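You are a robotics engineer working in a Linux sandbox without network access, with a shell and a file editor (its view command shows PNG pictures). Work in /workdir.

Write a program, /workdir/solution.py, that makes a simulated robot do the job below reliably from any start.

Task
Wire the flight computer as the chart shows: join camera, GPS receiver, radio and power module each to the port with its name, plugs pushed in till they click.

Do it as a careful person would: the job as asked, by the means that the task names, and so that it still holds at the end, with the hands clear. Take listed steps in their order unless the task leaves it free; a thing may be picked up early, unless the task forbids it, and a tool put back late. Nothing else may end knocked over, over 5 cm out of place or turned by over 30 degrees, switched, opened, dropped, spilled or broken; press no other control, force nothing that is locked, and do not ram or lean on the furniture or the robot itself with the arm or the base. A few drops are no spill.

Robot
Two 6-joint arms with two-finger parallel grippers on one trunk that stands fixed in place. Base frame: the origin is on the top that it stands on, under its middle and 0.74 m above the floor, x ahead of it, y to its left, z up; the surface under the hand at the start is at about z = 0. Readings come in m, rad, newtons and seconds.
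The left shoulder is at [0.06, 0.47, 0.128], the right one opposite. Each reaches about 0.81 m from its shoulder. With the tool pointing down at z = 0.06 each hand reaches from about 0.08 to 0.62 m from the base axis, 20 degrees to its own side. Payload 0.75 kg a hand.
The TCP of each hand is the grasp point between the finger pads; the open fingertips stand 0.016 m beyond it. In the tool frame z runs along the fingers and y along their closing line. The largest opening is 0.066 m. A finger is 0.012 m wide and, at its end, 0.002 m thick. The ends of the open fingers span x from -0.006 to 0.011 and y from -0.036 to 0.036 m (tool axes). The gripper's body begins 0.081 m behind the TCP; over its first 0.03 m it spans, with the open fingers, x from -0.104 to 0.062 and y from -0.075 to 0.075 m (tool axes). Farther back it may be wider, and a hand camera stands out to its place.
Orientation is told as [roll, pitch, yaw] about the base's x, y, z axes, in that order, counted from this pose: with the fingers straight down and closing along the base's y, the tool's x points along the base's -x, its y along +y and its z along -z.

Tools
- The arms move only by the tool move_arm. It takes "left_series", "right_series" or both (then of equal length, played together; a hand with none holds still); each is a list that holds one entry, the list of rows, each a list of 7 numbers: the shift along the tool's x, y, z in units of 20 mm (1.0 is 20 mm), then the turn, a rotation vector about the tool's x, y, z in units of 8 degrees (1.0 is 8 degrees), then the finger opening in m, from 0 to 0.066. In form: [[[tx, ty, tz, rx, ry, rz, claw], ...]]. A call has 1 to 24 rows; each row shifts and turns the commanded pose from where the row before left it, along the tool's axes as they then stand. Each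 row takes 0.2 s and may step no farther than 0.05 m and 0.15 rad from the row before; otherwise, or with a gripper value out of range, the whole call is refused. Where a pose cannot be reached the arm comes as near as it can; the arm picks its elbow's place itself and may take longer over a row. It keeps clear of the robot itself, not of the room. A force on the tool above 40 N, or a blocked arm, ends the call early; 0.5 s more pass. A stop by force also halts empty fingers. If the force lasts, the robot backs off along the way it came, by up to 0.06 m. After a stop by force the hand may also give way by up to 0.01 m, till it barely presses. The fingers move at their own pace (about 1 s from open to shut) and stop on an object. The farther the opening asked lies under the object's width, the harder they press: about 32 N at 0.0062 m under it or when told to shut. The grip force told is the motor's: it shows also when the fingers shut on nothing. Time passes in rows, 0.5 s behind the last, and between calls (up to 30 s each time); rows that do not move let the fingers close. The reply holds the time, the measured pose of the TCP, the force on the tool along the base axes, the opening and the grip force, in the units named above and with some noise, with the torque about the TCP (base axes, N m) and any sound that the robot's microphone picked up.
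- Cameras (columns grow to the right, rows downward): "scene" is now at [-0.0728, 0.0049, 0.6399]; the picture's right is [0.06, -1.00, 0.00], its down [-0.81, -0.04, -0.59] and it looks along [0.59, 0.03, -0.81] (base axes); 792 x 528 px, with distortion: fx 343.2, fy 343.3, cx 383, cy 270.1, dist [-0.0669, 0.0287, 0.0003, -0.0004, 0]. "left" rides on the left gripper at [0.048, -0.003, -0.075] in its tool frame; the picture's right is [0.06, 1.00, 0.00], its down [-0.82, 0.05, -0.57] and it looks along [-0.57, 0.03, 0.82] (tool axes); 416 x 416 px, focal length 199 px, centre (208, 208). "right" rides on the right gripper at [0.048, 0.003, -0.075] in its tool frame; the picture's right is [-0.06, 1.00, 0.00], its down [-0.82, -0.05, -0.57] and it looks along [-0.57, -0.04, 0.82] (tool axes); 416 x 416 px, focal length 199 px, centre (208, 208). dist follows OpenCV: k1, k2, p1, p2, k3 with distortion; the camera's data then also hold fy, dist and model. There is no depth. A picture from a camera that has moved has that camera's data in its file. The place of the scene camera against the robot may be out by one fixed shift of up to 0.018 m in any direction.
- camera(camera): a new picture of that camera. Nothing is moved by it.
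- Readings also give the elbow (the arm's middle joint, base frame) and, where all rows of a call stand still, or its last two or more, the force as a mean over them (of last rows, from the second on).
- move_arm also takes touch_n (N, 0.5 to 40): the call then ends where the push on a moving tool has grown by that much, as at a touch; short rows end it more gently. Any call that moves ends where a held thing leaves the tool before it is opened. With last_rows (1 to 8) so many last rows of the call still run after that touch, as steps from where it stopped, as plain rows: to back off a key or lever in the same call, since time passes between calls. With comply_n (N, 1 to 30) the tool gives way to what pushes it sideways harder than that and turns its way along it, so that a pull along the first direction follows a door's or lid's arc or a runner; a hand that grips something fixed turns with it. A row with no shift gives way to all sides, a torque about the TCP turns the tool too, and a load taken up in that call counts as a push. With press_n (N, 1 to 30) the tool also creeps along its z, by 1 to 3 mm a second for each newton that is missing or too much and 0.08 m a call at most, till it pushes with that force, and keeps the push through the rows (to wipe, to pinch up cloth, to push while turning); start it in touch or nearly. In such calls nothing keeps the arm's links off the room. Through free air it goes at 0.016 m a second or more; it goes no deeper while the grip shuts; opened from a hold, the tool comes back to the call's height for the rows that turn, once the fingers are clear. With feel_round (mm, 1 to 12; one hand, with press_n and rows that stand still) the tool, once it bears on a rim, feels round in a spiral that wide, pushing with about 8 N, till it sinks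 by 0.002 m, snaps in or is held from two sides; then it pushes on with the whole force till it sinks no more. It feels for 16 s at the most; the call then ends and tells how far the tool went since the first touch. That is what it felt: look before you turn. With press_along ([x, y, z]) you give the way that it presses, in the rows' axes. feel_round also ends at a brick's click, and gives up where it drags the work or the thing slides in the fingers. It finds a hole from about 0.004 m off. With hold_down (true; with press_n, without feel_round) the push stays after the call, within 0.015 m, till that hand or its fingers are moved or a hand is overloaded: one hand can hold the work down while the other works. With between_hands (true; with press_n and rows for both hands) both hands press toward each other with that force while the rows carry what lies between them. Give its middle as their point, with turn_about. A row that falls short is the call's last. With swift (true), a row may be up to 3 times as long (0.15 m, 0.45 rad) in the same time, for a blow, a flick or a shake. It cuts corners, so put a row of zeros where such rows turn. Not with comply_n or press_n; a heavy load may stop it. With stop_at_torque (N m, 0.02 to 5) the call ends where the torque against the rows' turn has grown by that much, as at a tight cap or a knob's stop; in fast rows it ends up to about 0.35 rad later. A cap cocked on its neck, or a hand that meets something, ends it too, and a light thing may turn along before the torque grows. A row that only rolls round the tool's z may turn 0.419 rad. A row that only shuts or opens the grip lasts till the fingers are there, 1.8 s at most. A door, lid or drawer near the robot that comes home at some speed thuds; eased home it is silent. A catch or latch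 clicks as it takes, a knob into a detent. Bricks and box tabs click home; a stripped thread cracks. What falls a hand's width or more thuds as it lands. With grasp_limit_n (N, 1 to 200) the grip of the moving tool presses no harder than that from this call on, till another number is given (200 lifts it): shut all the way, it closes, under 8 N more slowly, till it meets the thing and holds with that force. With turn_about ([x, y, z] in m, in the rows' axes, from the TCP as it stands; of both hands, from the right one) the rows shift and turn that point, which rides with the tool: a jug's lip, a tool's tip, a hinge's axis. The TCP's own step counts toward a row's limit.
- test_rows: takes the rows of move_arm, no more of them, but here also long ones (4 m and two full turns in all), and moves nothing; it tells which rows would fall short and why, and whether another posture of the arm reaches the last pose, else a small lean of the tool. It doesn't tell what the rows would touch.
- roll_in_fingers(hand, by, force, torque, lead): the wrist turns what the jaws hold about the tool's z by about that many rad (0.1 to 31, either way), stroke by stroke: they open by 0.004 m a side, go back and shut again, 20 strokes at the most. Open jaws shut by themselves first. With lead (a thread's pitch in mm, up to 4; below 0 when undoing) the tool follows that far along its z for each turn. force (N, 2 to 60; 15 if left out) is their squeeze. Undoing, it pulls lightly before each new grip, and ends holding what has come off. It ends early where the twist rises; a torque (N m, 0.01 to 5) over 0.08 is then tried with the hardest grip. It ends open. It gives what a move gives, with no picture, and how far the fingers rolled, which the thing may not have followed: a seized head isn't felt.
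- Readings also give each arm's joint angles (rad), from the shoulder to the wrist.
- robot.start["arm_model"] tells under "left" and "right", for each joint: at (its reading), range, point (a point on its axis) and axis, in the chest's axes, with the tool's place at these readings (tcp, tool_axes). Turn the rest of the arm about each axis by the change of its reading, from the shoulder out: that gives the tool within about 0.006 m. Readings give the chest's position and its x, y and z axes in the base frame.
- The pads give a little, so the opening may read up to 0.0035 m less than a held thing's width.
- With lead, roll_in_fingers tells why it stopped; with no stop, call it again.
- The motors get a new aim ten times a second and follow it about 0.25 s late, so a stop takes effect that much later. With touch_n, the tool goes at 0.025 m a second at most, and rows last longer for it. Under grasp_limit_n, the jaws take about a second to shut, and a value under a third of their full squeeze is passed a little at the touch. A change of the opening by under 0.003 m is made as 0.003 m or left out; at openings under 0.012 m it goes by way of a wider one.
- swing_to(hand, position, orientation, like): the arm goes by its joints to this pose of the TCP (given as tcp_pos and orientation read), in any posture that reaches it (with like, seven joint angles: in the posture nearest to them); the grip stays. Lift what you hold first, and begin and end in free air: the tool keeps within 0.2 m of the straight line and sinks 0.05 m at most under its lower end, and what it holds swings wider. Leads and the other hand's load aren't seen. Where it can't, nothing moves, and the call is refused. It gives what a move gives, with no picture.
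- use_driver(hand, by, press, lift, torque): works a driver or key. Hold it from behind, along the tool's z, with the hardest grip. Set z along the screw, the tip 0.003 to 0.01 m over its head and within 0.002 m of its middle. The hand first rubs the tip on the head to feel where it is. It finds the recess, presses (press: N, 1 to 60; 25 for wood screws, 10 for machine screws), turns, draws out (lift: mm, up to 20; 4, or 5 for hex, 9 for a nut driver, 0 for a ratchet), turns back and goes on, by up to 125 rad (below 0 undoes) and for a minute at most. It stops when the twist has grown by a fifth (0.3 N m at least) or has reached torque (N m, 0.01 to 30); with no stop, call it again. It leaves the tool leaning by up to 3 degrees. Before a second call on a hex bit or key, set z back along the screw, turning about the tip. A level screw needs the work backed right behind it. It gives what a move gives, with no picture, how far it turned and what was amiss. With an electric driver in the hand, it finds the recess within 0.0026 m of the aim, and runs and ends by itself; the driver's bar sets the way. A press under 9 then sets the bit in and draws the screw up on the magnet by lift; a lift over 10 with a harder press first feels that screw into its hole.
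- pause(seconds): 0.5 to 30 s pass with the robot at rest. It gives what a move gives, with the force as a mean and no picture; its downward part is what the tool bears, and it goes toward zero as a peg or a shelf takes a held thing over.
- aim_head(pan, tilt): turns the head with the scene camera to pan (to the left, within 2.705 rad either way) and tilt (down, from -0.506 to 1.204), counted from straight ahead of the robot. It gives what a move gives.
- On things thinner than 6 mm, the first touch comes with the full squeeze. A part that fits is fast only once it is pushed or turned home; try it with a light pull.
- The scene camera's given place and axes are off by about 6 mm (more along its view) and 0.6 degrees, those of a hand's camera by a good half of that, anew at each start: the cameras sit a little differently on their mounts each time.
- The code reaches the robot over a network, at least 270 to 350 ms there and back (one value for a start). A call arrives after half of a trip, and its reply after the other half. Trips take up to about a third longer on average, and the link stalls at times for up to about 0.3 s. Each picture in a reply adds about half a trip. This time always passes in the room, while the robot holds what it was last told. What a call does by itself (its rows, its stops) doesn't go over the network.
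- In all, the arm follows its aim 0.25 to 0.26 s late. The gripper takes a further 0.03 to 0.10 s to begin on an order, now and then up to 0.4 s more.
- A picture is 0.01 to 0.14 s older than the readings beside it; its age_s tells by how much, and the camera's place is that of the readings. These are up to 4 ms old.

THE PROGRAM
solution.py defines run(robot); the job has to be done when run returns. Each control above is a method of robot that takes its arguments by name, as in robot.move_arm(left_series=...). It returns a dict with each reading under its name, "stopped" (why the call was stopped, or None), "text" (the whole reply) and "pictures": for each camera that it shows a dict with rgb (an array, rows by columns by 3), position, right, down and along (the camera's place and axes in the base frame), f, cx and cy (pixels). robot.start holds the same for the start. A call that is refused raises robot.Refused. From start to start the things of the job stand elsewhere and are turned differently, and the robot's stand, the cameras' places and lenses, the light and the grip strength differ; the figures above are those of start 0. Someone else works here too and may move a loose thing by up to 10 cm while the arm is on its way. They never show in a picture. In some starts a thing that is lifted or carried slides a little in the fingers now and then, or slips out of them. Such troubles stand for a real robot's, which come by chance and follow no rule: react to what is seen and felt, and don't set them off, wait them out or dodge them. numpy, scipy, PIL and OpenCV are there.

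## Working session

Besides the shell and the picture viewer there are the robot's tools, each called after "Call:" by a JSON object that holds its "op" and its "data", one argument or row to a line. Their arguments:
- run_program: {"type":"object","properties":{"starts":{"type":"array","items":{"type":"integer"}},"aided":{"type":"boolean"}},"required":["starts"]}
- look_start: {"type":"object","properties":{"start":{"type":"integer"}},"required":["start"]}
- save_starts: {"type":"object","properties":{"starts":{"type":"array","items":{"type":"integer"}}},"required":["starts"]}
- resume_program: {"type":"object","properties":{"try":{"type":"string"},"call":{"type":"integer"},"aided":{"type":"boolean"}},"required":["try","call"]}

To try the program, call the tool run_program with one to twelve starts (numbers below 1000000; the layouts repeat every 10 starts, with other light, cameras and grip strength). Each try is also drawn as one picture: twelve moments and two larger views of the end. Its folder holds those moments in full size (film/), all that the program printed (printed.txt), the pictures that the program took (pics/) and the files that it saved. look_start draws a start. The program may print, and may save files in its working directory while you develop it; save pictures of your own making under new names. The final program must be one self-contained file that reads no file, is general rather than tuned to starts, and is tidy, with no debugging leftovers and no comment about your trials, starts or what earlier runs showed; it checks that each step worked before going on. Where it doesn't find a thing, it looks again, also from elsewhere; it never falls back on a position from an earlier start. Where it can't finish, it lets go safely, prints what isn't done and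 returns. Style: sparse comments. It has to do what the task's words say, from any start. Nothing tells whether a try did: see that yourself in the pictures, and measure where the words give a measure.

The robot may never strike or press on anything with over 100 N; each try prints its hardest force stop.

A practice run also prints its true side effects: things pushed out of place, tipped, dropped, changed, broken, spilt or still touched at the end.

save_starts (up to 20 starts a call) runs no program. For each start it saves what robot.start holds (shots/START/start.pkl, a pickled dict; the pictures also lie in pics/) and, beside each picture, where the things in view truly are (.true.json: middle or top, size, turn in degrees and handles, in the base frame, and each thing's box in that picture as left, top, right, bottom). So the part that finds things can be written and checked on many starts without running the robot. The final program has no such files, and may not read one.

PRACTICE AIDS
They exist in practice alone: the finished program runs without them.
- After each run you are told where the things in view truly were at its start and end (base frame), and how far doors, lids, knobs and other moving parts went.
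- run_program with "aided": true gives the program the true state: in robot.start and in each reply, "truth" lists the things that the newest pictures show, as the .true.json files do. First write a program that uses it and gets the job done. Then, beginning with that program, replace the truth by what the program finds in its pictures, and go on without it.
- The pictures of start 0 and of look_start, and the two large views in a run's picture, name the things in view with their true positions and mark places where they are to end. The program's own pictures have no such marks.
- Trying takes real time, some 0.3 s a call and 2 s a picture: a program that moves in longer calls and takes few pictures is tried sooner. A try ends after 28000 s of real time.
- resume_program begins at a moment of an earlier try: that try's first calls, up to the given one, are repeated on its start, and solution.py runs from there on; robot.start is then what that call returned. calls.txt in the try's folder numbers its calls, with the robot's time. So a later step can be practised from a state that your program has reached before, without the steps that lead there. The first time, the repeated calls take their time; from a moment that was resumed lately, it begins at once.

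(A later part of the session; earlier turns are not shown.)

View /workdir/v/a.png

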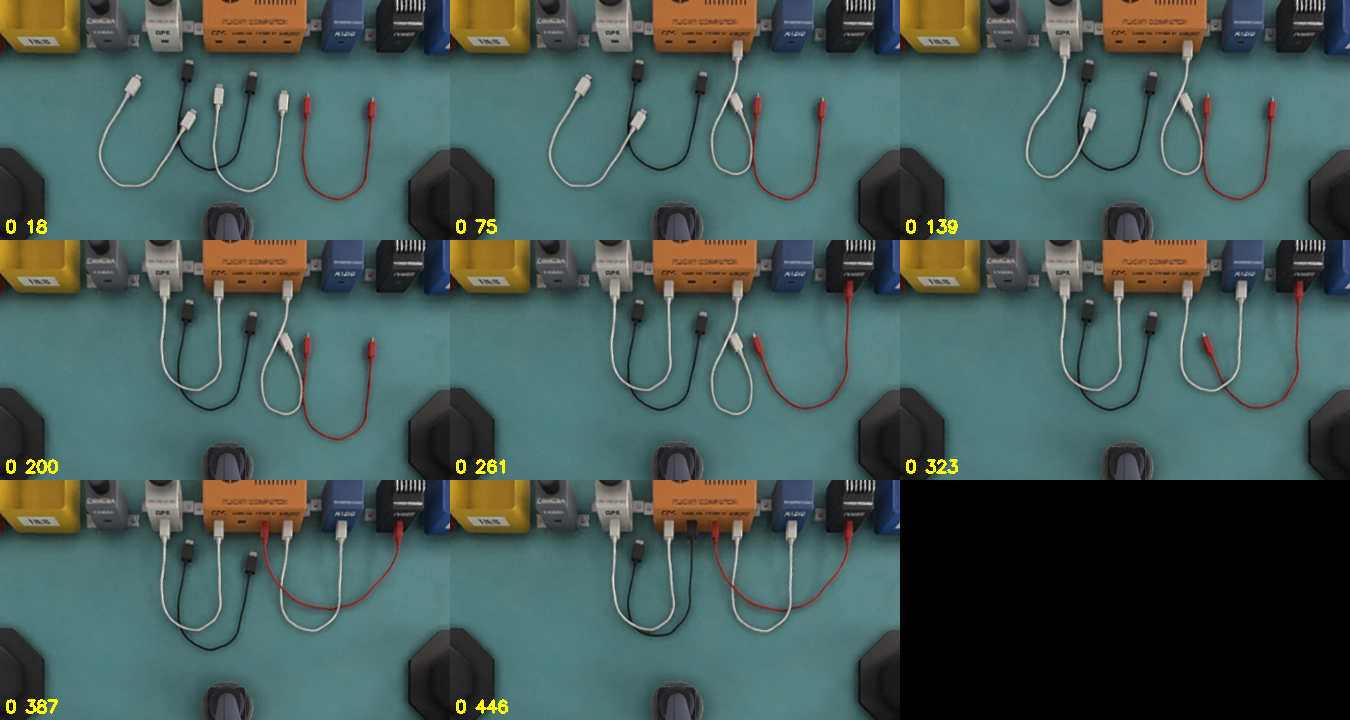

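```bash
cd /workdir; ls; ls dev; wc -l src/*; cat src/a_vision.py
```

```text
__pycache__
build.sh
dev
pics
runs
shots
solution.py
src
start0
tr.sh
v
b_arm_old.py
ba.pkl
ba.py
blk.py
calib_finger.py
calib_rig.py
e1.py
e2.py
e3.py
e4.py
fine.py
head.py
jq.py
kin.py
plot.py
plugv.py
portv.py
rel.py
sheet.py
show.py
sum.py
t1.py
t2.py
t3.py
tops.py
util.py
  444 src/a_vision.py
  443 src/b_arm.py
  227 src/c_job.py
   43 src/z_dev.py
 1157 total
"""Wires the flight computer: four leads, eight plugs, guided by the head and hand cameras."""
from collections import namedtuple
from itertools import product

import cv2
import numpy as np
from scipy import ndimage
from scipy.spatial.transform import Rotation

Port = namedtuple('Port', 'device name colour offset light')
Plug = namedtuple('Plug', 'colour place yaw score')

# The chart. An offset runs along the screwed-down row, leftward from the computer's middle.
LINKS = [
    (Port('camera', 'CAMERA', 'black', .285, True), Port('computer', 'CAMERA', 'black', .0225, False)),
    (Port('GPS receiver', 'GPS', 'white', .175, False), Port('computer', 'GPS', 'white', .0675, False)),
    (Port('radio', 'RADIO', 'white', -.175, True), Port('computer', 'RADIO', 'white', -.0675, False)),
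    (Port('power module', 'POWER', 'red', -.285, True), Port('computer', 'POWER', 'red', -.0225, False)),
]
PORT_HEIGHT = .030
# Label width, height over the socket, side shift and stretch; half width and half height of the socket.
FACES = {
    'CAMERA': (.03825, .0207, -.0002, 1.003, .0074, .0026),
    'GPS': (.0275, .0206, -.0002, 1.004, .0064, .0026),
    'POWER': (.0379, .0208, -.0001, 1.033, .0030, .0030),
    'RADIO': (.0382, .0210, -.0001, 1.056, .0064, .0026),
}
# Half width and half height of the body and of the nose, and the nose's length.
PLUGS = {
    'black': (.0105, .006, .007, .0023, .009),
    'white': (.009, .0055, .006, .0023, .009),
    'red': (.006, .006, .00275, .00275, .010),
}
BODY, RELIEF, CORD = .032, .010, .385
# Corners of a finger's outline in tool axes, y counted outward from its pad.
FINGER = np.array([[-.01965, .00547, -.04], [.00025, -.0001, .0143], [.0103, .00015, .01525], [.01873, .0219, -.03]])
X, Y, Z = np.eye(3)


class Trouble(Exception):
    """A step did not work out."""


def turn(vector):
    return Rotation.from_rotvec(vector).as_matrix()


def turn_between(a, b):
    return Rotation.from_matrix(b @ a.T).as_rotvec()


def wrap(angle):
    return (angle + np.pi) % (2 * np.pi) - np.pi


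def heading(yaw):
    return np.array([np.cos(yaw), np.sin(yaw), 0.])


def ramp(value, low, high):
    return np.clip((value - low) / (high - low), 0, 1)


def read(image, px):
    return ndimage.map_coordinates(image, [px[..., 1], px[..., 0]], order=1, mode='nearest')


class Picture:
    def __init__(self, data):
        self.rgb = np.float32(data['rgb'])
        self.place = np.array(data['position'], float)
        self.axes = Rotation.from_matrix(np.array([data['right'], data['down'], data['along']])).as_matrix()
        self.focal = np.array([data['f'], data.get('fy', data['f'])])
        self.centre = np.array([data['cx'], data['cy']])
        self.dist = data.get('dist')

    def project(self, points):
        c = (points - self.place) @ self.axes.T
        q = c[..., :2] / np.maximum(c[..., 2:], 1e-3)
        if self.dist is not None:
            k1, k2, p1, p2, k3 = self.dist[:5]
            r = (q * q).sum(-1, keepdims=True)
            q = q * (1 + r * (k1 + r * (k2 + r * k3)) + 2 * (q @ [p2, p1])[..., None]) + r * [p2, p1]
        return q * self.focal + self.centre

    def rays(self, px):
        return np.c_[(px - self.centre) / self.focal, np.ones(len(px))] @ self.axes

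    def drop(self, point, z):
        """Where the line of sight through a point meets the level z."""
        return self.place + (point - self.place) * (z - self.place[2]) / (point[2] - self.place[2])

    def cover(self, polygons, margin):
        mask = np.zeros(self.rgb.shape[:2], np.uint8)
        for polygon in polygons:
            cv2.fillPoly(mask, [np.int32(np.round(np.clip(polygon, -4000, 4000)))], 1)
        return cv2.dilate(mask, np.ones((2 * margin + 1,) * 2)) > 0


class Plan:
    """A picture laid flat on a level, with maps of how white, black or red it is against the mat."""

    def __init__(self, pic, low, high, z, cell, hidden=None):
        self.low, self.cell, self.z = np.array(low[:2], float), cell, z
        self.x, self.y = np.meshgrid(np.arange(low[0], high[0], cell), np.arange(low[1], high[1], cell))
        px = np.float32(pic.project(np.dstack([self.x, self.y, np.full_like(self.x, z)])))
        self.rgb = cv2.remap(pic.rgb, px, None, cv2.INTER_LINEAR) + 1
        seen = np.ones(pic.rgb.shape[:2], np.uint8) if hidden is None else np.uint8(~hidden)
        self.seen = cv2.remap(seen, px, None, cv2.INTER_NEAREST) > 0
        red, green, blue = np.moveaxis(self.rgb, 2, 0)
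        self.mat = self.seen & (green > 1.25 * red) & (blue > 1.15 * red) & (blue < 1.35 * green) & (green > 50)
        usual = np.median(self.rgb[self.mat], 0) if self.mat.any() else np.ones(3)
        self.mat &= green > .7 * usual[1]
        weight = np.float32(self.mat)[..., None]
        size = (int(.09 / cell) | 1,) * 2
        ground = (cv2.blur(self.rgb * weight, size) + .01 * usual) / (cv2.blur(weight, size)[..., None] + .01)
        red, green, _ = np.moveaxis(self.rgb / ground, 2, 0)
        warmth = red / green
        maps = {
            'white': ramp(red, 1.15, 1.6) * ramp(green, .8, 1.0) * ramp(warmth, 2.6, 2.1),
            'black': ramp(green, .85, .55) * ramp(warmth, 3.2, 2.3) * (.4 + .6 * ramp(warmth, 1.05, 1.3)),
            'red': ramp(warmth, 1.7, 3.2) * ramp(green, .95, .7),
        }
        self.maps = {colour: np.float32(m * self.seen) for colour, m in maps.items()}

    def at(self, image, points):
        return read(image, (np.asarray(points)[..., :2] - self.low) / self.cell)

    def bulk(self):
        """All that is not mat and too big to be a lead."""
        wide = ndimage.distance_transform_edt(~self.mat) * self.cell > .026
        return ndimage.distance_transform_edt(~wide) * self.cell < .038

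    def plugs(self, colour, allowed, slant=(0, 0), least=.58):
        """Plugs of one colour, best first. The slant is how far the view smears a plug's top sideways."""
        half, shade = PLUGS[colour][0], self.maps[colour]
        solid = cv2.blur(shade, (int(.008 / self.cell) | 1,) * 2) * allowed
        solid[::2, ::2] = solid[1::2, 1::2] = 0
        cells = np.argwhere(solid > max(.5, np.sort(solid, None)[-3000]))
        if not len(cells):
            return []
        n = int(.05 / self.cell)
        shade, mat = np.pad(shade, n), np.pad(self.mat | ~self.seen, n)
        x, y = np.meshgrid(*[np.arange(-n, n + 1) * self.cell] * 2)

        def mean(image, zone):
            spots = np.argwhere(zone)
            spots = spots[::len(spots) // 40 + 1]
            return image[cells[:, :1] + spots[:, 0], cells[:, 1:] + spots[:, 1]].mean(1)

        yaws, scores = np.arange(60) * np.pi / 30, []
        for yaw in yaws:
            c, s = np.cos(yaw), np.sin(yaw)
            u, v = x * c + y * s, y * c - x * s
            du, dv = slant[0] * c + slant[1] * s, slant[1] * c - slant[0] * s
            out = np.min([np.maximum(abs(u - k * du) - BODY / 2, abs(v - k * dv) - half) for k in (-1, 0, 1)], 0)
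            quarters = [mean(shade, (out < -.0005) & (a * u > 0) & (b * v > .001)) for a, b in product((-1, 1), repeat=2)]
            rim = mean(shade, (out > .0015) & (out < .006) & ((abs(v) > .007) | (u > 0) & (colour != 'white')))
            tail = mean(shade, (u < -.02) & (u > -.04) & (abs(v) < .0025))
            ahead = mean(shade, (u > .029) & (u < .042) & (abs(v) < .004))
            around = mean(mat, (out > .008) & (out < .02))
            score = (np.min(quarters, 0) + np.mean(quarters, 0)) / 2 - .8 * rim + .25 * (tail - ahead)
            scores.append(score - 2 * np.maximum(.4 - around, 0))
        best, yaws = np.max(scores, 0), wrap(yaws[np.argmax(scores, 0)])
        places = np.c_[self.low + cells[:, ::-1] * self.cell, np.full(len(cells), self.z)]
        found = []
        while best.max() > least and len(found) < 6:
            i = best.argmax()
            found.append(Plug(colour, places[i], yaws[i], best[i]))
            u, v, _ = ((places - places[i]) @ turn(Z * yaws[i])).T
            best[(abs(u) < .032) & (abs(v) < half + .006)] = 0
        return found


def find_row(pic):
    """The middle of the foot of the computer's front, and its turn."""
    plan = Plan(pic, (.15, -.45), (.65, .45), 0, .0015)
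    red, green, blue = np.moveaxis(plan.rgb, 2, 0)
    orange = (green < .8 * red) & (green > .42 * red) & (blue < .75 * green) & (red > 70)
    orange = cv2.morphologyEx(np.uint8(orange), cv2.MORPH_OPEN, np.ones((3, 3)))
    labels, count = ndimage.label(cv2.morphologyEx(orange, cv2.MORPH_CLOSE, np.ones((7, 7))))
    for label in np.argsort(-np.bincount(labels.ravel())[1:])[:min(count, 4)] + 1:
        blob = labels == label
        rows = np.flatnonzero(blob.any(1))
        front, side = plan.x[0, blob[rows].argmax(1)], plan.y[rows, 0]
        near = abs(front - np.median(front)) < .015
        for limit in (.006, .003, .003):
            if near.sum() < 40:
                break
            slope, level = np.polyfit(side[near], front[near], 1)
            near = abs(front - level - slope * side) < limit
        else:
            strip = plan.y[blob & (plan.x - level - slope * plan.y < .012)]
            if abs(np.ptp(strip) - .2) < .025:
                middle = (strip.min() + strip.max()) / 2
                return np.array([level + slope * middle, middle, 0]), -np.arctan(slope)
    return None


def trace_cord(plan, ridge, start, ends):
    """For each end (place, yaw of the plug), how badly a cord of the right length leads there from the start."""
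    step = .006
    bends = np.array([0, .1, -.1, .25, -.25, .5, -.5])
    place, yaw, cost = start[0][None, :2], np.array([start[1] + np.pi]), np.zeros(1)
    best = np.full(len(ends), 50.)
    for k in range(1, int((CORD + .05) / step)):
        yaw = (yaw[:, None] + bends).ravel()
        cost = (cost[:, None] + 2 * bends ** 2).ravel()
        way = np.c_[np.cos(yaw), np.sin(yaw)] * step
        place = np.repeat(place, len(bends), 0) + way
        cost += 1 - (plan.at(ridge, place) + plan.at(ridge, place - way / 2)) / 2
        order = np.argsort(cost)
        bins = np.round(place[order] / .002) @ [1e6, 1e3] + np.round(wrap(yaw[order]) / .15)
        keep = order[np.sort(np.unique(bins, return_index=True)[1])[:2500]]
        place, yaw, cost = place[keep], yaw[keep], cost[keep]
        left = CORD - k * step
        for i, (end, end_yaw) in enumerate(ends):
            miss = (np.linalg.norm(place - end[:2], axis=1) / .006) ** 2 + 4 * wrap(yaw - end_yaw) ** 2
            best[i] = min(best[i], (cost + miss).min() + max(abs(left) - .015, 0) * 200)
    return best


def arc(x, y, rx, ry, first, last):
    t = np.radians(np.linspace(first, last, 16))
    return list(zip(x + rx * np.cos(t), y + ry * np.sin(t)))


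def bowl(x, radius, low):
    return [(284, 1295)] + arc(x, (1295 + low) / 2, radius, (1295 - low) / 2, 90, -90) + [(284, low)]


# Bold sans capitals as advance and strokes, 1409 units high.
STEM = [(284, -200), (284, 1600)]
FONT = {
    'A': (1479, [[(130, -200), (739, 1440), (1346, -200)], [(430, 470), (1050, 470)]]),
    'C': (1479, [arc(790, 705, 558, 608, 36, 326)]),
    'D': (1479, [STEM, bowl(680, 565, 114)]),
    'E': (1366, [STEM, [(284, 114), (1170, 114)], [(284, 713), (1070, 713)], [(284, 1295), (1130, 1295)]]),
    'G': (1593, [arc(805, 705, 572, 608, 36, 315) + [(1335, 280), (1335, 630), (950, 630)]]),
    'I': (569, [STEM]),
    'M': (1706, [[(268, -200), (268, 1440), (370, 1440), (853, 60), (1336, 1440), (1438, 1440), (1438, -200)]]),
    'O': (1593, [arc(795, 705, 562, 608, 0, 360)]),
    'P': (1366, [STEM, bowl(780, 368, 610)]),
    'R': (1479, [STEM, bowl(830, 365, 650), [(900, 600), (1390, -200)]]),
    'S': (1366, [arc(690, 1025, 425, 290, 15, 250) + arc(680, 400, 460, 305, 72, -168)]),
    'W': (1933, [[(100, 1600), (540, 40), (966, 1370), (1392, 40), (1833, 1600)]]),
}


class Face:
    """A drawing of a port with its name, to be matched to pictures. A port's x axis points into the socket."""
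    CELL = .0002
    LOW, HIGH = np.array([-.026, -.008]), np.array([.026, .030])

    def __init__(self, port):
        width, lift, side, stretch, half_width, half_height = FACES[port.name]
        total = sum(FONT[c][0] for c in port.name) / 10
        text, x = np.zeros((142, int(total)), np.uint8), 0
        for advance, strokes in map(FONT.get, port.name):
            for stroke in strokes:
                line = np.int32([((x + a) * 1.6, (1414 - b) * 1.6) for a, b in stroke])
                cv2.polylines(text, [line], False, 255, 26, cv2.LINE_AA, 4)
            x += advance
        u, v = np.meshgrid(*[np.arange(a, b + 1e-6, self.CELL) for a, b in zip(self.LOW, self.HIGH)])
        where = np.dstack([((u - side) / width + .5) * total, 70.9 - (v - lift) * total / width / stretch])
        text = cv2.remap(cv2.GaussianBlur(text, (0, 0), 2), np.float32(where), None, cv2.INTER_LINEAR) / 255
        box = np.maximum(abs(u) - half_width, abs(v) - half_height)
        out = np.hypot(u, v) - half_width if port.colour == 'red' else box
        hole, plate = (ramp(out - rim, self.CELL / 2, -self.CELL / 2) for rim in (0, .001))
        self.layers = np.float32([text, hole, plate - hole])
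        self.shades = (1, -.25, .5) if port.light else (-1, -.9, .1)
        self.near = np.float32(cv2.dilate(np.float32(self.layers.sum(0) > .3), np.ones((21, 21))))

    @staticmethod
    def points(place, axes, u, v):
        return place - np.multiply.outer(u, axes[:, 1]) + np.multiply.outer(v, axes[:, 2])

    def cells(self, pic, rays, place, axes):
        eye, way = (pic.place - place) @ axes, rays @ axes
        hit = eye - way * (eye[0] / way[:, :1])
        return (hit[:, 1:] * (-1, 1) - self.LOW) / self.CELL

    def search(self, pic, place, axes, reach, hidden):
        """The best match within reach of a place: its correlation, place and axes."""
        grey, free = pic.rgb @ np.float32([.3, .55, .15]), np.float32(~hidden)
        drawing = cv2.GaussianBlur(np.tensordot(np.float32(self.shades), self.layers, 1), (0, 0), 3)[::3, ::3]
        window, cell = self.near[::3, ::3].copy(), 3 * self.CELL
        n = int(reach / cell)
        u, v = np.meshgrid(*[a + cell * np.arange(-n, size + n) for a, size in zip(self.LOW, drawing.shape[::-1])])
        sight = (place - pic.place) / np.linalg.norm(place - pic.place)
        best = (-1, place, axes)
        for depth, spin in product(np.linspace(-reach, reach, 2 * int(reach / .008) + 3), (-.05, 0, .05)):
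            middle, spun = place + depth * sight, turn(sight * spin) @ axes
            px = np.float32(pic.project(self.points(middle, spun, u, v)))
            mask = cv2.remap(free, px, None, cv2.INTER_NEAREST)
            image = cv2.remap(grey, px, None, cv2.INTER_LINEAR)
            image = (image - image.mean()) * mask
            count, si, sd, sii, sdd, sid = (cv2.matchTemplate(a, b * window, cv2.TM_CCORR) for a, b in (
                (mask, 1), (image, 1), (mask, drawing), (image * image, 1), (mask, drawing ** 2), (image, drawing)))
            count = np.maximum(count, 1)
            spread = np.maximum(sii - si * si / count, 4 * count) * np.maximum(sdd - sd * sd / count, .01)
            match = (sid - si * sd / count) / np.sqrt(spread) * np.minimum(count / window.sum() / .45, 1)
            i, j = np.unravel_index(match.argmax(), match.shape)
            if match[i, j] > best[0]:
                best = (match[i, j], self.points(middle, spun, (j - n) * cell, (i - n) * cell), spun)
        return best

    def fit(self, pic, place, axes, prior, hidden):
        """Refines a pose against a prior (place, axes, their spreads): the share explained, place and axes."""
        grey = pic.rgb @ np.float32([.3, .55, .15])
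        stiff = np.repeat(1 / np.square(prior[2:]), 3)
        for blur in (1.6, 1.1, .9):
            corners = np.array(list(product(*zip(self.LOW, self.HIGH)))).T
            box = np.clip(pic.project(self.points(place, axes, *corners)), 0, len(grey) - 1).astype(int)
            px = np.mgrid[box[:, 0].min():box[:, 0].max() + 1, box[:, 1].min():box[:, 1].max() + 1].reshape(2, -1).T
            px = px[(read(self.near, self.cells(pic, pic.rays(px), place, axes)) > .5) & ~hidden[px[:, 1], px[:, 0]]]
            if len(px) < 150:
                return 0, place, axes
            rays, seen = pic.rays(px), cv2.GaussianBlur(grey, (0, 0), np.sqrt(blur ** 2 - .55))[px[:, 1], px[:, 0]]
            steps = pic.project(self.points(place, axes, np.array([0, 1, 1]) * self.CELL, np.array([60, 60, 61]) * self.CELL))
            across, upward = blur / np.linalg.norm(np.diff(steps, axis=0), axis=1)
            soft = np.array([cv2.GaussianBlur(layer, (0, 0), across, sigmaY=upward) for layer in self.layers])
            weight = np.ones(len(px))
            for _ in range(4):
                cells = self.cells(pic, rays, place, axes)
                u, v = (cells * self.CELL + self.LOW).T * 50
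                basis = np.array([read(layer, cells) for layer in soft] + [v > .55, v <= .55, u, u * u, v]).T
                shade = np.linalg.solve(basis.T * weight @ basis + 1e-3 * np.eye(8), basis.T * weight @ seen)
                rest = seen - basis @ shade
                noise = max(1.5 * np.median(abs(rest)), .06 * abs(shade[0]), 1.5)
                weight = 1 / (1 + (rest / (2.5 * noise)) ** 2)
                slope = np.array([read(g, cells) for g in np.gradient(np.tensordot(shade[:3], soft, 1))[::-1]]).T
                moves = [self.cells(pic, rays, place + e[:3], turn(e[3:]) @ axes) - cells for e in np.eye(6) * 1e-5]
                jacobian = np.c_[(np.array(moves) * slope).sum(2).T / 1e-5, basis]
                weighted = jacobian.T * weight / (3 * noise) ** 2
                back = np.r_[stiff * np.r_[prior[0] - place, turn_between(axes, prior[1])], np.zeros(8)]
                change = np.linalg.solve(weighted @ jacobian + np.diag(np.r_[stiff, [1e-6] * 8]), weighted @ rest + back)
                place, axes = place + change[:3], turn(change[3:6]) @ axes
        plain = seen - basis[:, 3:] @ np.linalg.lstsq(basis[:, 3:], seen, rcond=None)[0]
        return 1 - (weight @ rest ** 2) / (weight @ plain ** 2 + 1e-9), place, axes


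def tone(pic, colour):
    """A grey picture in which things of this colour are brighter than the mat."""
    mix = {'black': (.2, -.8, -.2), 'white': (.7, .2, .1), 'red': (.6, -.45, -.15), 'finger': (-.35, -.35, -.3)}
    return cv2.GaussianBlur(pic.rgb @ np.float32(mix[colour]), (0, 0), .7)


def fit_outline(pic, grey, outline, place, axes, prior, reaches):
    """Moves a body till its outline lies on edges of the picture: the share that does, place and axes.

    The prior holds a place, axes and the spreads of shifts and turns along those axes."""
    frame = np.kron(np.eye(2), prior[1])
    stiff = frame / np.square(np.r_[prior[2], prior[3]]) @ frame.T
    for reach in reaches:
        points, normals = outline(place, axes)
        if len(points) < 12:
            return 0, place, axes
        px = pic.project(place + points @ axes.T)
        along = np.arange(-reach - 1, reach + 1.01, .25)
        profile = read(grey, px[:, None] + along[:, None] * normals[:, None])
        fall, along = profile[:, :-4] - profile[:, 4:], along[2:-2]
        i, j = np.arange(len(px)), (fall * (1 - .3 * (along / reach) ** 2))[:, 2:-2].argmax(1) + 2
        before, peak, after = fall[i, j - 2], fall[i, j], fall[i, j + 2]
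        off = along[j] + .25 * np.clip((before - after) / np.minimum(before - 2 * peak + after, -1e-3), -2, 2)
        sure = ramp(peak, 2, 12)
        moves = [pic.project(place + e[:3] + points @ (turn(e[3:]) @ axes).T) - px for e in np.eye(6) * 1e-5]
        jacobian = (np.array(moves) * normals).sum(2).T / 1e-5
        back, change = np.r_[prior[0] - place, turn_between(axes, prior[1])], np.zeros(6)
        for _ in range(5):
            weighted = jacobian.T * sure / (1 + ((off - jacobian @ change) / (reach / 3)) ** 2)
            change = np.linalg.solve(weighted @ jacobian + stiff, weighted @ off + stiff @ back)
        place, axes = place + change[:3], turn(change[3:]) @ axes
    return np.mean(sure * (abs(off - jacobian @ change) < 1)), place, axes


def finger_corners(width):
    return [(FINGER + Y * width / 2) * (1, side, 1) for side in (1, -1)]


def finger_outline(pic, width):
    def outline(place, axes):
        points, normals = [], []
        for corners in finger_corners(width):
            px = pic.project(place + corners @ axes.T)
            for i, share in enumerate((np.linspace(.1, .97, 30), np.linspace(.2, .8, 10), np.linspace(.05, .7, 24))):
                normal = (px[i + 1] - px[i])[::-1] * (1, -1)
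                normal *= np.sign(normal @ (px[i] - px.mean(0))) / np.linalg.norm(normal)
                points += list(corners[i] + np.outer(share, corners[i + 1] - corners[i]))
                normals += [normal] * len(share)
        return np.array(points), np.array(normals)
    return outline


def finger_shapes(pic, width):
    """Polygons of all that the fingers and their carriers may hide."""
    shapes = []
    for corners in finger_corners(width):
        a, b, c, d = pic.project(pic.tool[0] + corners @ pic.tool[1].T)
        shapes.append(np.array([b + 3 * (a - b), b, c, c + 4 * (d - c), c + 4 * (d - c) + 3 * (a - b)]))
    return shapes


def plug_parts(colour):
    """Surface points of body, relief, nose and cord. The origin is the middle of the body's front."""
    half_width, half_height, nose_width, nose_height, nose = PLUGS[colour]
    k = np.arange(300) + .5
    ball = np.c_[np.sqrt(1 - (1 - k / 150) ** 2)[:, None] * np.c_[np.cos(2.4 * k), np.sin(2.4 * k)], 1 - k / 150]
    ring = np.array([(0, np.cos(a), np.sin(a)) for a in np.arange(24) * np.pi / 12])
    edge = .002
    body = np.sign(ball) * (BODY / 2 - edge, half_width - edge, half_height - edge) + edge * ball - X * BODY / 2
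    section = ring if colour == 'red' else np.array(list(product([0], (-1, 1), (-1, 1))))
    section = section * (0, nose_width, nose_height)
    return [body, np.r_[ring * .0042 - X * BODY, ring * .003 - X * (BODY + RELIEF)], np.r_[section, section + X * nose],
            np.r_[ring * .0023 - X * (BODY + RELIEF), ring * .0035 - X * (BODY + RELIEF + .008)]]


def plug_shapes(pic, colour, place, axes):
    return [cv2.convexHull(np.float32(pic.project(place + part @ axes.T)))[:, 0] for part in plug_parts(colour)]


def plug_outline(pic, colour, hidden):
    parts = plug_parts(colour)

    def outline(place, axes):
        shapes = plug_shapes(pic, colour, place, axes)
        nose_behind = (pic.place - place) @ axes[:, 0] < 0 and colour != 'white'
        points, normals = [], []
        for part, others in ((parts[0], [1, 3] + [2] * (not nose_behind)), (parts[1], [0, 3])):
            px = np.float32(pic.project(place + part @ axes.T))
            a = cv2.convexHull(px, returnPoints=False)[:, 0]
            b = np.roll(a, -1)
            length = np.linalg.norm(px[b] - px[a], axis=1)
            run = np.r_[0, np.cumsum(length)]
            for s in np.arange(0, min(run[-1], 900), 1.5):
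                i = np.searchsorted(run, s, 'right') - 1
                share = (s - run[i]) / length[i]
                x, y = map(float, px[a[i]] + share * (px[b[i]] - px[a[i]]))
                if (3 < min(x, y) and max(x, y) < len(hidden) - 4 and not hidden[round(y), round(x)]
                        and all(cv2.pointPolygonTest(shapes[o], (x, y), True) < -1.5 for o in others)):
                    points.append(part[a[i]] + share * (part[b[i]] - part[a[i]]))
                    normals.append((px[b[i]] - px[a[i]])[::-1] * (1, -1) / length[i])
        return np.array(points), np.array(normals)
    return outline
```

```bash
cd /workdir; cat src/b_arm.py
```

```text
OPEN = .066
TILT = .35
GRIP_SETBACK = .0145
TRAVEL = .085
CARRY = .075


def hand_axes(yaw, tilt):
    """Tool axes with the fingers pointing down and leaning toward the heading."""
    return turn(Z * yaw) @ turn(-Y * tilt) @ np.diag([-1., 1, -1])


def hand_yaw(axes):
    return np.arctan2(-axes[0, 1], axes[1, 1])


def finger_depth(axes):
    return -(FINGER @ axes.T)[:, 2].min()


def level(point, z):
    return np.array([point[0], point[1], z])


class Arm:
    """Motion of one arm. `aim` is the pose last commanded, `place` and `axes` the one read."""
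    JOINTS = [0, 1, 3, 4, 5, 6]
    STIFFNESS = np.array([70, 190, 260, 58, 96, 9.5])
    STICTION = np.array([2.5, 12, 3.5, 2, 2, 1]) / 1000

    def __init__(self, robot, side):
        self.robot, self.side = robot, side
        model, chest = robot.start['arm_model'][side], np.array(robot.start['chest position'])
        self.rest, self.limits, self.pivots, self.hinges = (
            np.array(model[key], float)[self.JOINTS] for key in ('at', 'range', 'point', 'axis'))
        self.pivots += chest
        self.hinges /= np.linalg.norm(self.hinges, axis=1)[:, None]
        self.rest_pose = np.array(model['tcp']) + chest, Rotation.from_matrix(np.array(model['tool_axes']).T).as_matrix()
        self.sense = np.sign(self.hinges[0, 2])
        self.take(robot.start)
        self.aim, self.opening, self.lead, self.heard = (self.place, self.axes), OPEN, np.zeros(6), ''

    def take(self, reply):
        self.place = np.array(reply[self.side + '_tcp_pos'])
        self.axes = Rotation.from_euler('xyz', reply[self.side + '_orientation']).as_matrix() @ hand_axes(0, 0)
        self.joints = np.array(reply[self.side + '_joint angles'])[self.JOINTS]
        self.width, self.force = reply[self.side + '_width'], np.array(reply[self.side + '_wrist_force'])

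    def forward(self, joints, point=np.zeros(3)):
        """Tool place and axes, and the Jacobian of a point given in tool axes."""
        spin, shift, pivots, hinges = np.eye(3), np.zeros(3), [], []
        for hinge, pivot, angle in zip(self.hinges, self.pivots, joints - self.rest):
            pivots.append(spin @ pivot + shift)
            hinges.append(spin @ hinge)
            spin = spin @ turn(hinge * angle)
            shift = pivots[-1] - spin @ pivot
        place, axes = spin @ self.rest_pose[0] + shift, spin @ self.rest_pose[1]
        return place, axes, np.c_[np.cross(hinges, place + axes @ point - np.array(pivots)), hinges].T

    def inverse(self, place, axes, joints=None):
        if joints is None:
            wrist = place - .2 * axes[:, 2] - self.pivots[1]
            swing = np.arctan2(wrist[1], wrist[0])
            joints = np.array([self.sense * swing, .3, 1.3, 0, 1.5, self.sense * wrap(swing - hand_yaw(axes))])
        for _ in range(40):
            at, at_axes, jacobian = self.forward(joints)
            miss = np.r_[place - at, turn_between(at_axes, axes)]
            if abs(miss).max() < 1e-6:
                return np.r_[joints[:5], wrap(joints[5])]
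            change = np.linalg.solve(jacobian.T @ jacobian + 1e-7 * np.eye(6), jacobian.T @ miss)
            joints = joints + change * min(1, .4 / abs(change).max())
        return None

    def room(self, place, axes):
        """How far the tightest joint is from its end at a pose; negative if it is out of reach."""
        joints = self.inverse(place, axes)
        if joints is None:
            return -1
        return min((joints - self.limits[:, 0]).min(), (self.limits[:, 1] - joints).min(), (joints[2] - .3) / 2)

    def play(self, poses, **options):
        """Runs through poses, one row each. Returns why it was stopped, if it was."""
        for first in range(0, len(poses), 24):
            rows, (place, axes) = [], self.aim
            for to, to_axes in poses[first:first + 24]:
                row = np.r_[(to - place) @ axes / .02, turn_between(axes, to_axes) @ axes / np.radians(8), self.opening]
                rows.append(row.tolist())
                place, axes = to, to_axes
            try:
                reply = self.robot.move_arm(**{self.side + '_series': [rows]}, **options)
            except self.robot.Refused as refusal:
                raise Trouble(f'a move was refused: {refusal}') from None
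            self.take(reply)
            self.heard += ' '.join(line for line in reply['text'].splitlines() if line.startswith('heard'))
            self.aim = (self.place, self.axes) if reply['stopped'] else (place, axes)
            if reply['stopped']:
                return reply['stopped']
        return None

    def aimed_joints(self):
        joints = self.inverse(*self.aim, self.joints)
        if joints is None:
            raise Trouble(f'the {self.side} arm is out of its reach')
        return joints

    def go(self, place, axes, step=.035, **options):
        """A straight move that turns the way the wrist allows."""
        if np.linalg.norm(self.aim[0] - self.place) > .03 and np.linalg.norm(self.force) < 8:
            self.aim = self.place, self.axes
        start, start_axes = self.aim
        spin, goal = wrap(hand_yaw(axes) - hand_yaw(start_axes)), self.inverse(place, axes)
        if goal is not None:
            change = goal - self.joints
            spin += 2 * np.pi * np.round((self.sense * (change[0] - change[5]) - spin) / (2 * np.pi))
        lean = turn_between(start_axes, turn(-Z * spin) @ axes)
        count = int(max(np.linalg.norm(place - start) / step, (abs(spin) + np.linalg.norm(lean)) / .14)) + 1
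        stopped = self.play([(start + (place - start) * t, turn(Z * spin * t) @ turn(lean * t) @ start_axes)
                             for t in np.arange(1, count + 1) / count], **options)
        if stopped:
            raise Trouble(f'the {self.side} arm was stopped: {stopped}')
        if np.linalg.norm(self.place - place) > .04:
            raise Trouble(f'the {self.side} arm fell short')
        self.lead = np.clip((self.aimed_joints() - self.joints) / self.STICTION, -1, 1)

    def go_joints(self, joints):
        start = self.aimed_joints()
        count = int(abs(joints - start).sum() / .07) + 1
        poses = [self.forward(start + (joints - start) * k / count)[:2] for k in range(1, count + 1)]
        return self.play(poses)

    def grip(self, opening):
        self.opening = opening
        self.play([self.aim])

    def nudge(self, point, goal, axes, weights, gain=.7):
        """One step of a point of the tool toward a goal. Each joint's aim is led by its stiction;
        the shoulder, which sticks the most, is left alone while the others can do its part."""
        miss = np.r_[goal - self.place - self.axes @ point, turn_between(self.axes, axes)]
        weights = np.r_[weights, .04, .04, .04]
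        jacobian = self.forward(self.joints, point)[2]
        used = np.arange(6) != (1 if abs(np.linalg.lstsq(jacobian, miss, rcond=None)[0][1]) < .014 else -1)
        jacobian = jacobian * weights[:, None] * used
        change = np.linalg.solve(jacobian.T @ jacobian + 1e-4 * np.eye(6), jacobian.T @ (miss * weights))
        lead = np.where(abs(change) * np.linalg.norm(jacobian, axis=0) > .00012, np.sign(change), self.lead) * used
        stopped = self.go_joints(self.aimed_joints() + gain * change + (lead - self.lead) * self.STICTION)
        self.lead = lead
        if stopped:
            raise Trouble(f'the {self.side} arm was stopped: {stopped}')

    def settle(self, point, goal, axes, tolerance, weights=(1, 1, 1), steps=10):
        for _ in range(steps):
            miss = np.linalg.norm((goal - self.place - self.axes @ point) * weights)
            if miss < tolerance and np.linalg.norm(turn_between(self.axes, axes)) < .02 + 10 * tolerance:
                return True
            self.nudge(point, goal, axes, weights)
        return False

    def feel(self, point, start, way, axes):
        """Creeps along a line till the hand no longer follows. Returns the joints' aim that just touches."""
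        force, depths, aims = self.force @ way, [], []
        for _ in range(14):
            depths.append((self.place + self.axes @ point - start) @ way)
            aims.append(self.aimed_joints())
            gained = depths[-1] - np.array(depths[::-1] + [-1] * 3)
            note('feel', depths[-1] * 1000, force - self.force @ way)
            if gained[3] < .0008 or gained[1] < .0005 and force - self.force @ way > 9:
                return aims[-np.argmax(gained > .0008)]
            self.nudge(point, start + way * (depths[-1] + .0016), axes, .5 + .5 * abs(way), 1)
        raise Trouble(f'the {self.side} hand felt nothing where it should')


class Hand(Arm):
    """An arm with its camera. Ports and plugs are kept as this arm's own readings place them."""

    def __init__(self, robot, side):
        super().__init__(robot, side)
        pic = Picture(robot.start['pictures'][side])
        self.told_mount = self.mount = (pic.place - self.place) @ self.axes, pic.axes @ self.axes
        self.outward = 1 if side == 'left' else -1
        self.sites, self.facings, self.table = {}, {}, 0.
        self.colour = self.held = self.trim = None

    def look(self):
        pic = Picture(self.robot.camera(camera=self.side)['pictures'][self.side])
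        axes = pic.axes.T @ self.told_mount[1]
        pic.tool = pic.place - axes @ self.told_mount[0], axes
        pic.place, pic.axes = pic.tool[0] + axes @ self.mount[0], self.mount[1] @ axes.T
        pic.hidden = pic.cover(finger_shapes(pic, self.width), 2)
        return pic

    def calibrate(self):
        """Finds from the fingers' outline how the camera really sits."""
        best = 0, self.mount
        for side, z in (.30, .13), (.36, .15), (.24, .15):
            self.go(np.array([.22, self.outward * side, z]), hand_axes(0, -.3))
            pic = self.look()
            share, place, axes = fit_outline(pic, tone(pic, 'finger'), finger_outline(pic, self.width), *pic.tool,
                                             (*pic.tool, [.005] * 3, [.005] * 3), (26, 18, 12, 7, 4, 2, 2))
            note('mount', self.side, share, (place - pic.tool[0]) @ axes * 1000)
            if share > best[0]:
                best = share, ((pic.place - place) @ axes, pic.axes @ axes)
            if share > .8:
                break
        self.mount = best[1]

    def rise(self):
        if self.place[2] < TRAVEL - .02:
            self.go(level(self.aim[0], TRAVEL + .005), self.aim[1], .02)

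    def park(self):
        self.rise()
        self.go(np.array([.22, self.outward * .42, .2]), hand_axes(0, 0), .045)

    def locate(self, port, place, axes):
        """Finds a port by its name near a place."""
        face = Face(port)
        self.opening = OPEN
        for back, side, reach in (.075, 0, .035), (.11, .02, .05), (.09, -.02, .05):
            self.go(level(place + axes @ (-back, side, 0), TRAVEL), axes @ hand_axes(0, TILT))
            pic = self.look()
            match, *found = face.search(pic, place, axes, reach, pic.hidden)
            share, *found = face.fit(pic, *found, (place, axes, .02, .05), pic.hidden)
            note('locate', self.side, port[:2], match, share, (found[0] - place) * 1000, np.degrees(turn_between(axes, found[1])))
            if match > .6 and share > .75:
                self.sites[port], self.table = tuple(found), found[0][2] - PORT_HEIGHT
                self.facings[port] = found[1]
                return
        raise Trouble(f'the {port.name} port of the {port.device} was not found')

    def spot(self, plug, reach):
        """Looks for a plug on the mat near where it is expected."""
        pic = self.look()
        half_height = PLUGS[plug.colour][1]
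        place = level(plug.place, self.table + half_height)
        plan = Plan(pic, place - .085, place + .085, place[2], .001, pic.hidden)
        slant = pic.drop(place, self.table) - place
        near = np.hypot(plan.x - place[0], plan.y - place[1]) < reach
        found = [p for p in plan.plugs(plug.colour, near, slant, .4) if abs(wrap(2 * (p.yaw - plug.yaw))) < 1]
        if not found:
            raise Trouble(f'the {plug.colour} plug is not where it was')
        best = max(found, key=lambda p: p.score - 10 * np.linalg.norm(p.place - place))
        axes = turn(Z * (plug.yaw + wrap(2 * (best.yaw - plug.yaw)) / 2))
        front = best.place + axes[:, 0] * BODY / 2
        share, fitted, fitted_axes = fit_outline(pic, tone(pic, plug.colour), plug_outline(pic, plug.colour, pic.hidden),
                                                 front, axes, (front, axes, [.003] * 3, [.03, .03, .06]), (5, 3, 2, 2))
        note('spot', best.score, (best.place - place) * 1000, np.degrees(wrap(best.yaw - plug.yaw)), share, (fitted - front) * 1000, np.degrees(turn_between(axes, fitted_axes)))
        if share > .5:
            front, axes = fitted, fitted_axes
        middle = front - axes[:, 0] * BODY / 2
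        self.table = middle[2] - half_height
        return Plug(plug.colour, middle, np.arctan2(axes[1, 0], axes[0, 0]), best.score)

    def holds(self):
        return -.0035 < self.width - 2 * PLUGS[self.colour][0] < .001

    def pick(self, plug, spin, tilt):
        """Takes a plug by its sides, the hand turned by spin against the plug."""
        def grasp(height):
            axes = hand_axes(plug.yaw + spin, tilt)
            place = plug.place + heading(plug.yaw) * (BODY / 2 - GRIP_SETBACK)
            return level(place, self.table + finger_depth(axes) + height), axes

        self.opening = 2 * PLUGS[plug.colour][0] + .018
        self.go(*grasp(.065))
        plug = self.spot(plug, .03)
        self.go(*grasp(.02), .015)
        self.settle(np.zeros(3), *grasp(.022), .002, (1, 1, .3), 4)
        plug = self.spot(plug, .012)
        place, axes = grasp(.005)
        self.opening -= .006
        self.go(self.aim[0] + place - self.place, self.aim[1], .008)
        self.settle(np.zeros(3), place, axes, .0012, (1, 1, .2), 4)
        touching = self.feel(np.zeros(3), place, -Z, axes)
        note('touch', (self.place - grasp(0)[0]) * 1000, LAST())
        self.table += self.place[2] - grasp(0)[0][2]
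        self.go_joints(touching)
        self.settle(np.zeros(3), *grasp(.0018), .001, (.5, .7, 1), 8)
        height = self.place[2] - grasp(0)[0][2]
        note('lifted', (self.place - grasp(0)[0]) * 1000, LAST())
        self.colour = plug.colour
        self.grip(0)
        front = plug.place + heading(plug.yaw) * BODY / 2
        ahead = (front - self.place) @ heading(hand_yaw(self.axes))
        offset = heading(hand_yaw(self.axes)) * ahead + Z * (PLUGS[plug.colour][1] - finger_depth(self.axes) - height)
        self.held = offset @ self.axes * (1, 0, 1), hand_axes(0, tilt).T @ turn(Z * spin)
        self.trim = np.zeros(3)
        note('grip', self.width, self.held[0] * 1000)
        if not self.holds():
            raise Trouble(f'the {plug.colour} plug was not gripped by its sides')

    def carry(self, place, axes, step=.025):
        self.go(place, axes, step)
        if not self.holds():
            raise Trouble(f'the {self.colour} plug slipped out')

    def let_go(self):
        if self.colour:
            self.grip(2 * PLUGS[self.colour][0] + .014)
        self.colour = self.held = None

    def put_down(self, place, yaw):
        """Lays the held plug on the mat, its middle at a place."""
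        axes = turn(Z * yaw) @ self.held[1].T
        middle = axes @ (self.held[0] - self.held[1][:, 0] * BODY / 2)
        low = max(PLUGS[self.colour][1] - middle[2], finger_depth(axes)) + self.table
        self.carry(level(place - middle, TRAVEL), axes)
        self.carry(level(place - middle, low + .012), axes, .015)
        self.carry(level(place - middle, low - .008), axes, .006)
        self.let_go()
        self.rise()

    def held_pose(self, pic):
        return pic.tool[0] + pic.tool[1] @ self.held[0], pic.tool[1] @ self.held[1]

    def measure_held(self, pic, thorough):
        """Finds how the plug sits between the fingers."""
        square = turn(-Y * np.arctan2(self.held[1][2, 0], self.held[1][0, 0])) @ np.diag([1, -1, -1] if self.held[1][1, 1] < 0 else [1, 1, 1])
        place, axes = pic.tool[0] + pic.tool[1] @ (self.held[0] * (1, 0, 1)), pic.tool[1] @ square
        grey, outline = tone(pic, self.colour), plug_outline(pic, self.colour, pic.hidden)

        def fit(ahead, up, pitch):
            start = place + axes @ (ahead, 0, up), axes @ turn(Y * pitch)
            prior = (place, axes) if abs(ahead) < .004 and not pitch else start
            return fit_outline(pic, grey, outline, *start, (*prior, [.003, .0004, .002], [.01, .06, .01]), (5, 3, 2, 1.5))

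        fits = []
        for starts in ([(0, 0, 0)], product((0, -.003, .003), (-.002, .002), [0]),
                       product((0, -.004, .004, -.008, .008), (0, -.003, .003), (0, -.2, .2))):
            fits += [fit(*start) for start in starts]
            share, found, found_axes = max(fits, key=lambda found: found[0])
            if share > .75 and (len(fits) > 1 or not thorough):
                break
        note('held', share, len(fits), (found - place) @ axes * 1000, np.degrees(turn_between(axes, found_axes) @ axes))
        if share < .5:
            raise Trouble(f'the {self.colour} plug cannot be made out in the fingers')
        self.held = (found - pic.tool[0]) @ pic.tool[1], pic.tool[1].T @ found_axes

    def tip(self):
        return self.held[0] + self.held[1][:, 0] * PLUGS[self.colour][4] + self.trim

    def facing(self, port, gap, up=0):
        """The nose's place and the tool's axes at a gap before a port."""
        place, axes = self.sites[port]
        return place + axes @ (-gap, 0, up), axes @ self.held[1].T

    def offset(self, port):
        """The nose's place in the port's axes."""
        place, axes = self.sites[port]
        return (self.place + self.axes @ self.tip() - place) @ axes

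    def watch(self, port, reach=0):
        """Updates the held plug and the port from a picture; tells whether the port was seen."""
        pic, face, (place, axes) = self.look(), Face(port), self.sites[port]
        self.measure_held(pic, reach > 0)
        hidden = pic.hidden | pic.cover(plug_shapes(pic, self.colour, *self.held_pose(pic)), 3)
        start = face.search(pic, place, axes, reach, hidden)[1] if reach else place
        share, *found = face.fit(pic, start, axes, (place, self.facings[port], reach or .002, .008), hidden)
        note('sight', share, (found[0] - place) * 1000, np.degrees(turn_between(axes, found[1])))
        if share > .6:
            self.sites[port] = tuple(found)
        note('at', self.offset(port) * 1000)
        return share > .6

    def approach(self, port, gap, up=0):
        goal, axes = self.facing(port, gap, up)
        self.carry(self.aim[0] + goal - axes @ self.tip() - self.place, axes @ self.axes.T @ self.aim[1], .008)

    def hover(self, port, gap, up, tolerance):
        self.settle(self.tip(), *self.facing(port, gap, up), tolerance, (.5, 1, 1), 6)

    def line_up(self, port):
        """Sights the port, then touches the face under it: that tells how deep the camera misjudges the gap."""
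        for gap in .045, .035, .06:
            goal, axes = self.facing(port, gap, .004)
            self.carry(goal - axes @ self.tip(), axes, .012)
            if self.watch(port, .012):
                break
        else:
            raise Trouble(f'the {port.name} port of the {port.device} cannot be seen')
        front = ((FINGER @ self.held[1])[:2, 0] - self.held[0] @ self.held[1][:, 0]).max()
        note('front', front * 1000, np.degrees(np.arcsin(self.held[1][2, 0])))
        if front > -.002 or not .08 < self.held[1][2, 0] < .62:
            raise Trouble(f'the {self.colour} plug has slid too far in the fingers')
        self.approach(port, .016, -.004)
        self.hover(port, .011, -.006, .0015)
        self.watch(port)
        self.hover(port, .006, -.006, .001)
        goal, axes = self.facing(port, .006, -.006)
        way = self.sites[port][1][:, 0]
        touching = self.feel(self.tip(), goal, way, axes)
        self.watch(port)
        ray = self.tip() - self.mount[0]
        self.trim = self.trim - ray * self.offset(port)[0] / (self.axes @ ray @ way)
        note('trim', self.trim * 1000, LAST())
        self.go_joints(touching)
        self.approach(port, .004, -.004)

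    def bear(self, port, base, force, sway=0., rock=0., turns=1):
        """Pushes along a port's axis, circling and rocking a little, by leading each soft joint as far as that needs."""
        axes, jacobian = self.sites[port][1], self.forward(self.joints, self.tip())[2]
        angles = np.arange(8 * turns) * np.pi / 4
        wobble = [(np.cos(angle), np.sin(angle)) for angle in angles] + [(0, 0)]
        return self.play([self.forward(base + axes @ (force, sway * c, sway * s) @ jacobian[:3] / self.STIFFNESS
                                       + np.linalg.solve(jacobian, np.r_[0, 0, 0, axes @ (0, .3 * rock * c, rock * s)]))[:2]
                          for c, s in wobble])

    def push(self, port):
        """Sets the nose into the socket's mouth and pushes it home; tells whether it clicked."""
        self.hover(port, .004, 0, .001)
        self.watch(port)
        self.hover(port, .002, 0, .0006)
        self.nudge(self.tip(), *self.facing(port, -.0005), (1, 1, 1), 1)
        base, heard = self.aimed_joints(), len(self.heard)
        glide = np.linalg.inv(self.forward(self.joints, self.tip())[2])[:, :3] @ self.sites[port][1]
        stopped = self.bear(port, base, 5, sway=4, turns=2)
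        self.watch(port)
        for force in range(8, 33, 3):
            clicked = 'snap' in self.heard[heard:]
            note('push', force - 3, self.offset(port) * 1000, LAST())
            if clicked or stopped or self.offset(port)[0] < (.0006 if force < 15 else .002) or np.linalg.norm(self.force) > 31:
                break
            stopped = self.bear(port, base + glide @ self.offset(port), force, sway=1.5, rock=.022)
        if not stopped:
            self.bear(port, base + glide @ self.offset(port), 1, turns=0)
        return 'snap' in self.heard[heard:]

    def insert(self, port):
        place, axes = self.sites[port]
        self.carry(level(self.aim[0] - axes[:, 0] * max((self.place - place) @ axes[:, 0] + .06, 0), CARRY), self.aim[1], .02)
        goal, tool = self.facing(port, .045)
        self.carry(level(goal - tool @ self.tip(), CARRY), tool)
        for attempt in range(6):
            if attempt % 2 == 0:
                self.line_up(port)
            if self.push(port):
                self.watch(port)
                self.let_go()
                self.go(level(self.aim[0] - axes[:, 0] * .015, TRAVEL + .01), self.aim[1], .015)
                return
            self.approach(port, .008)
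        raise Trouble(f'the {self.colour} plug did not click into the {port.name} port of the {port.device}')
```

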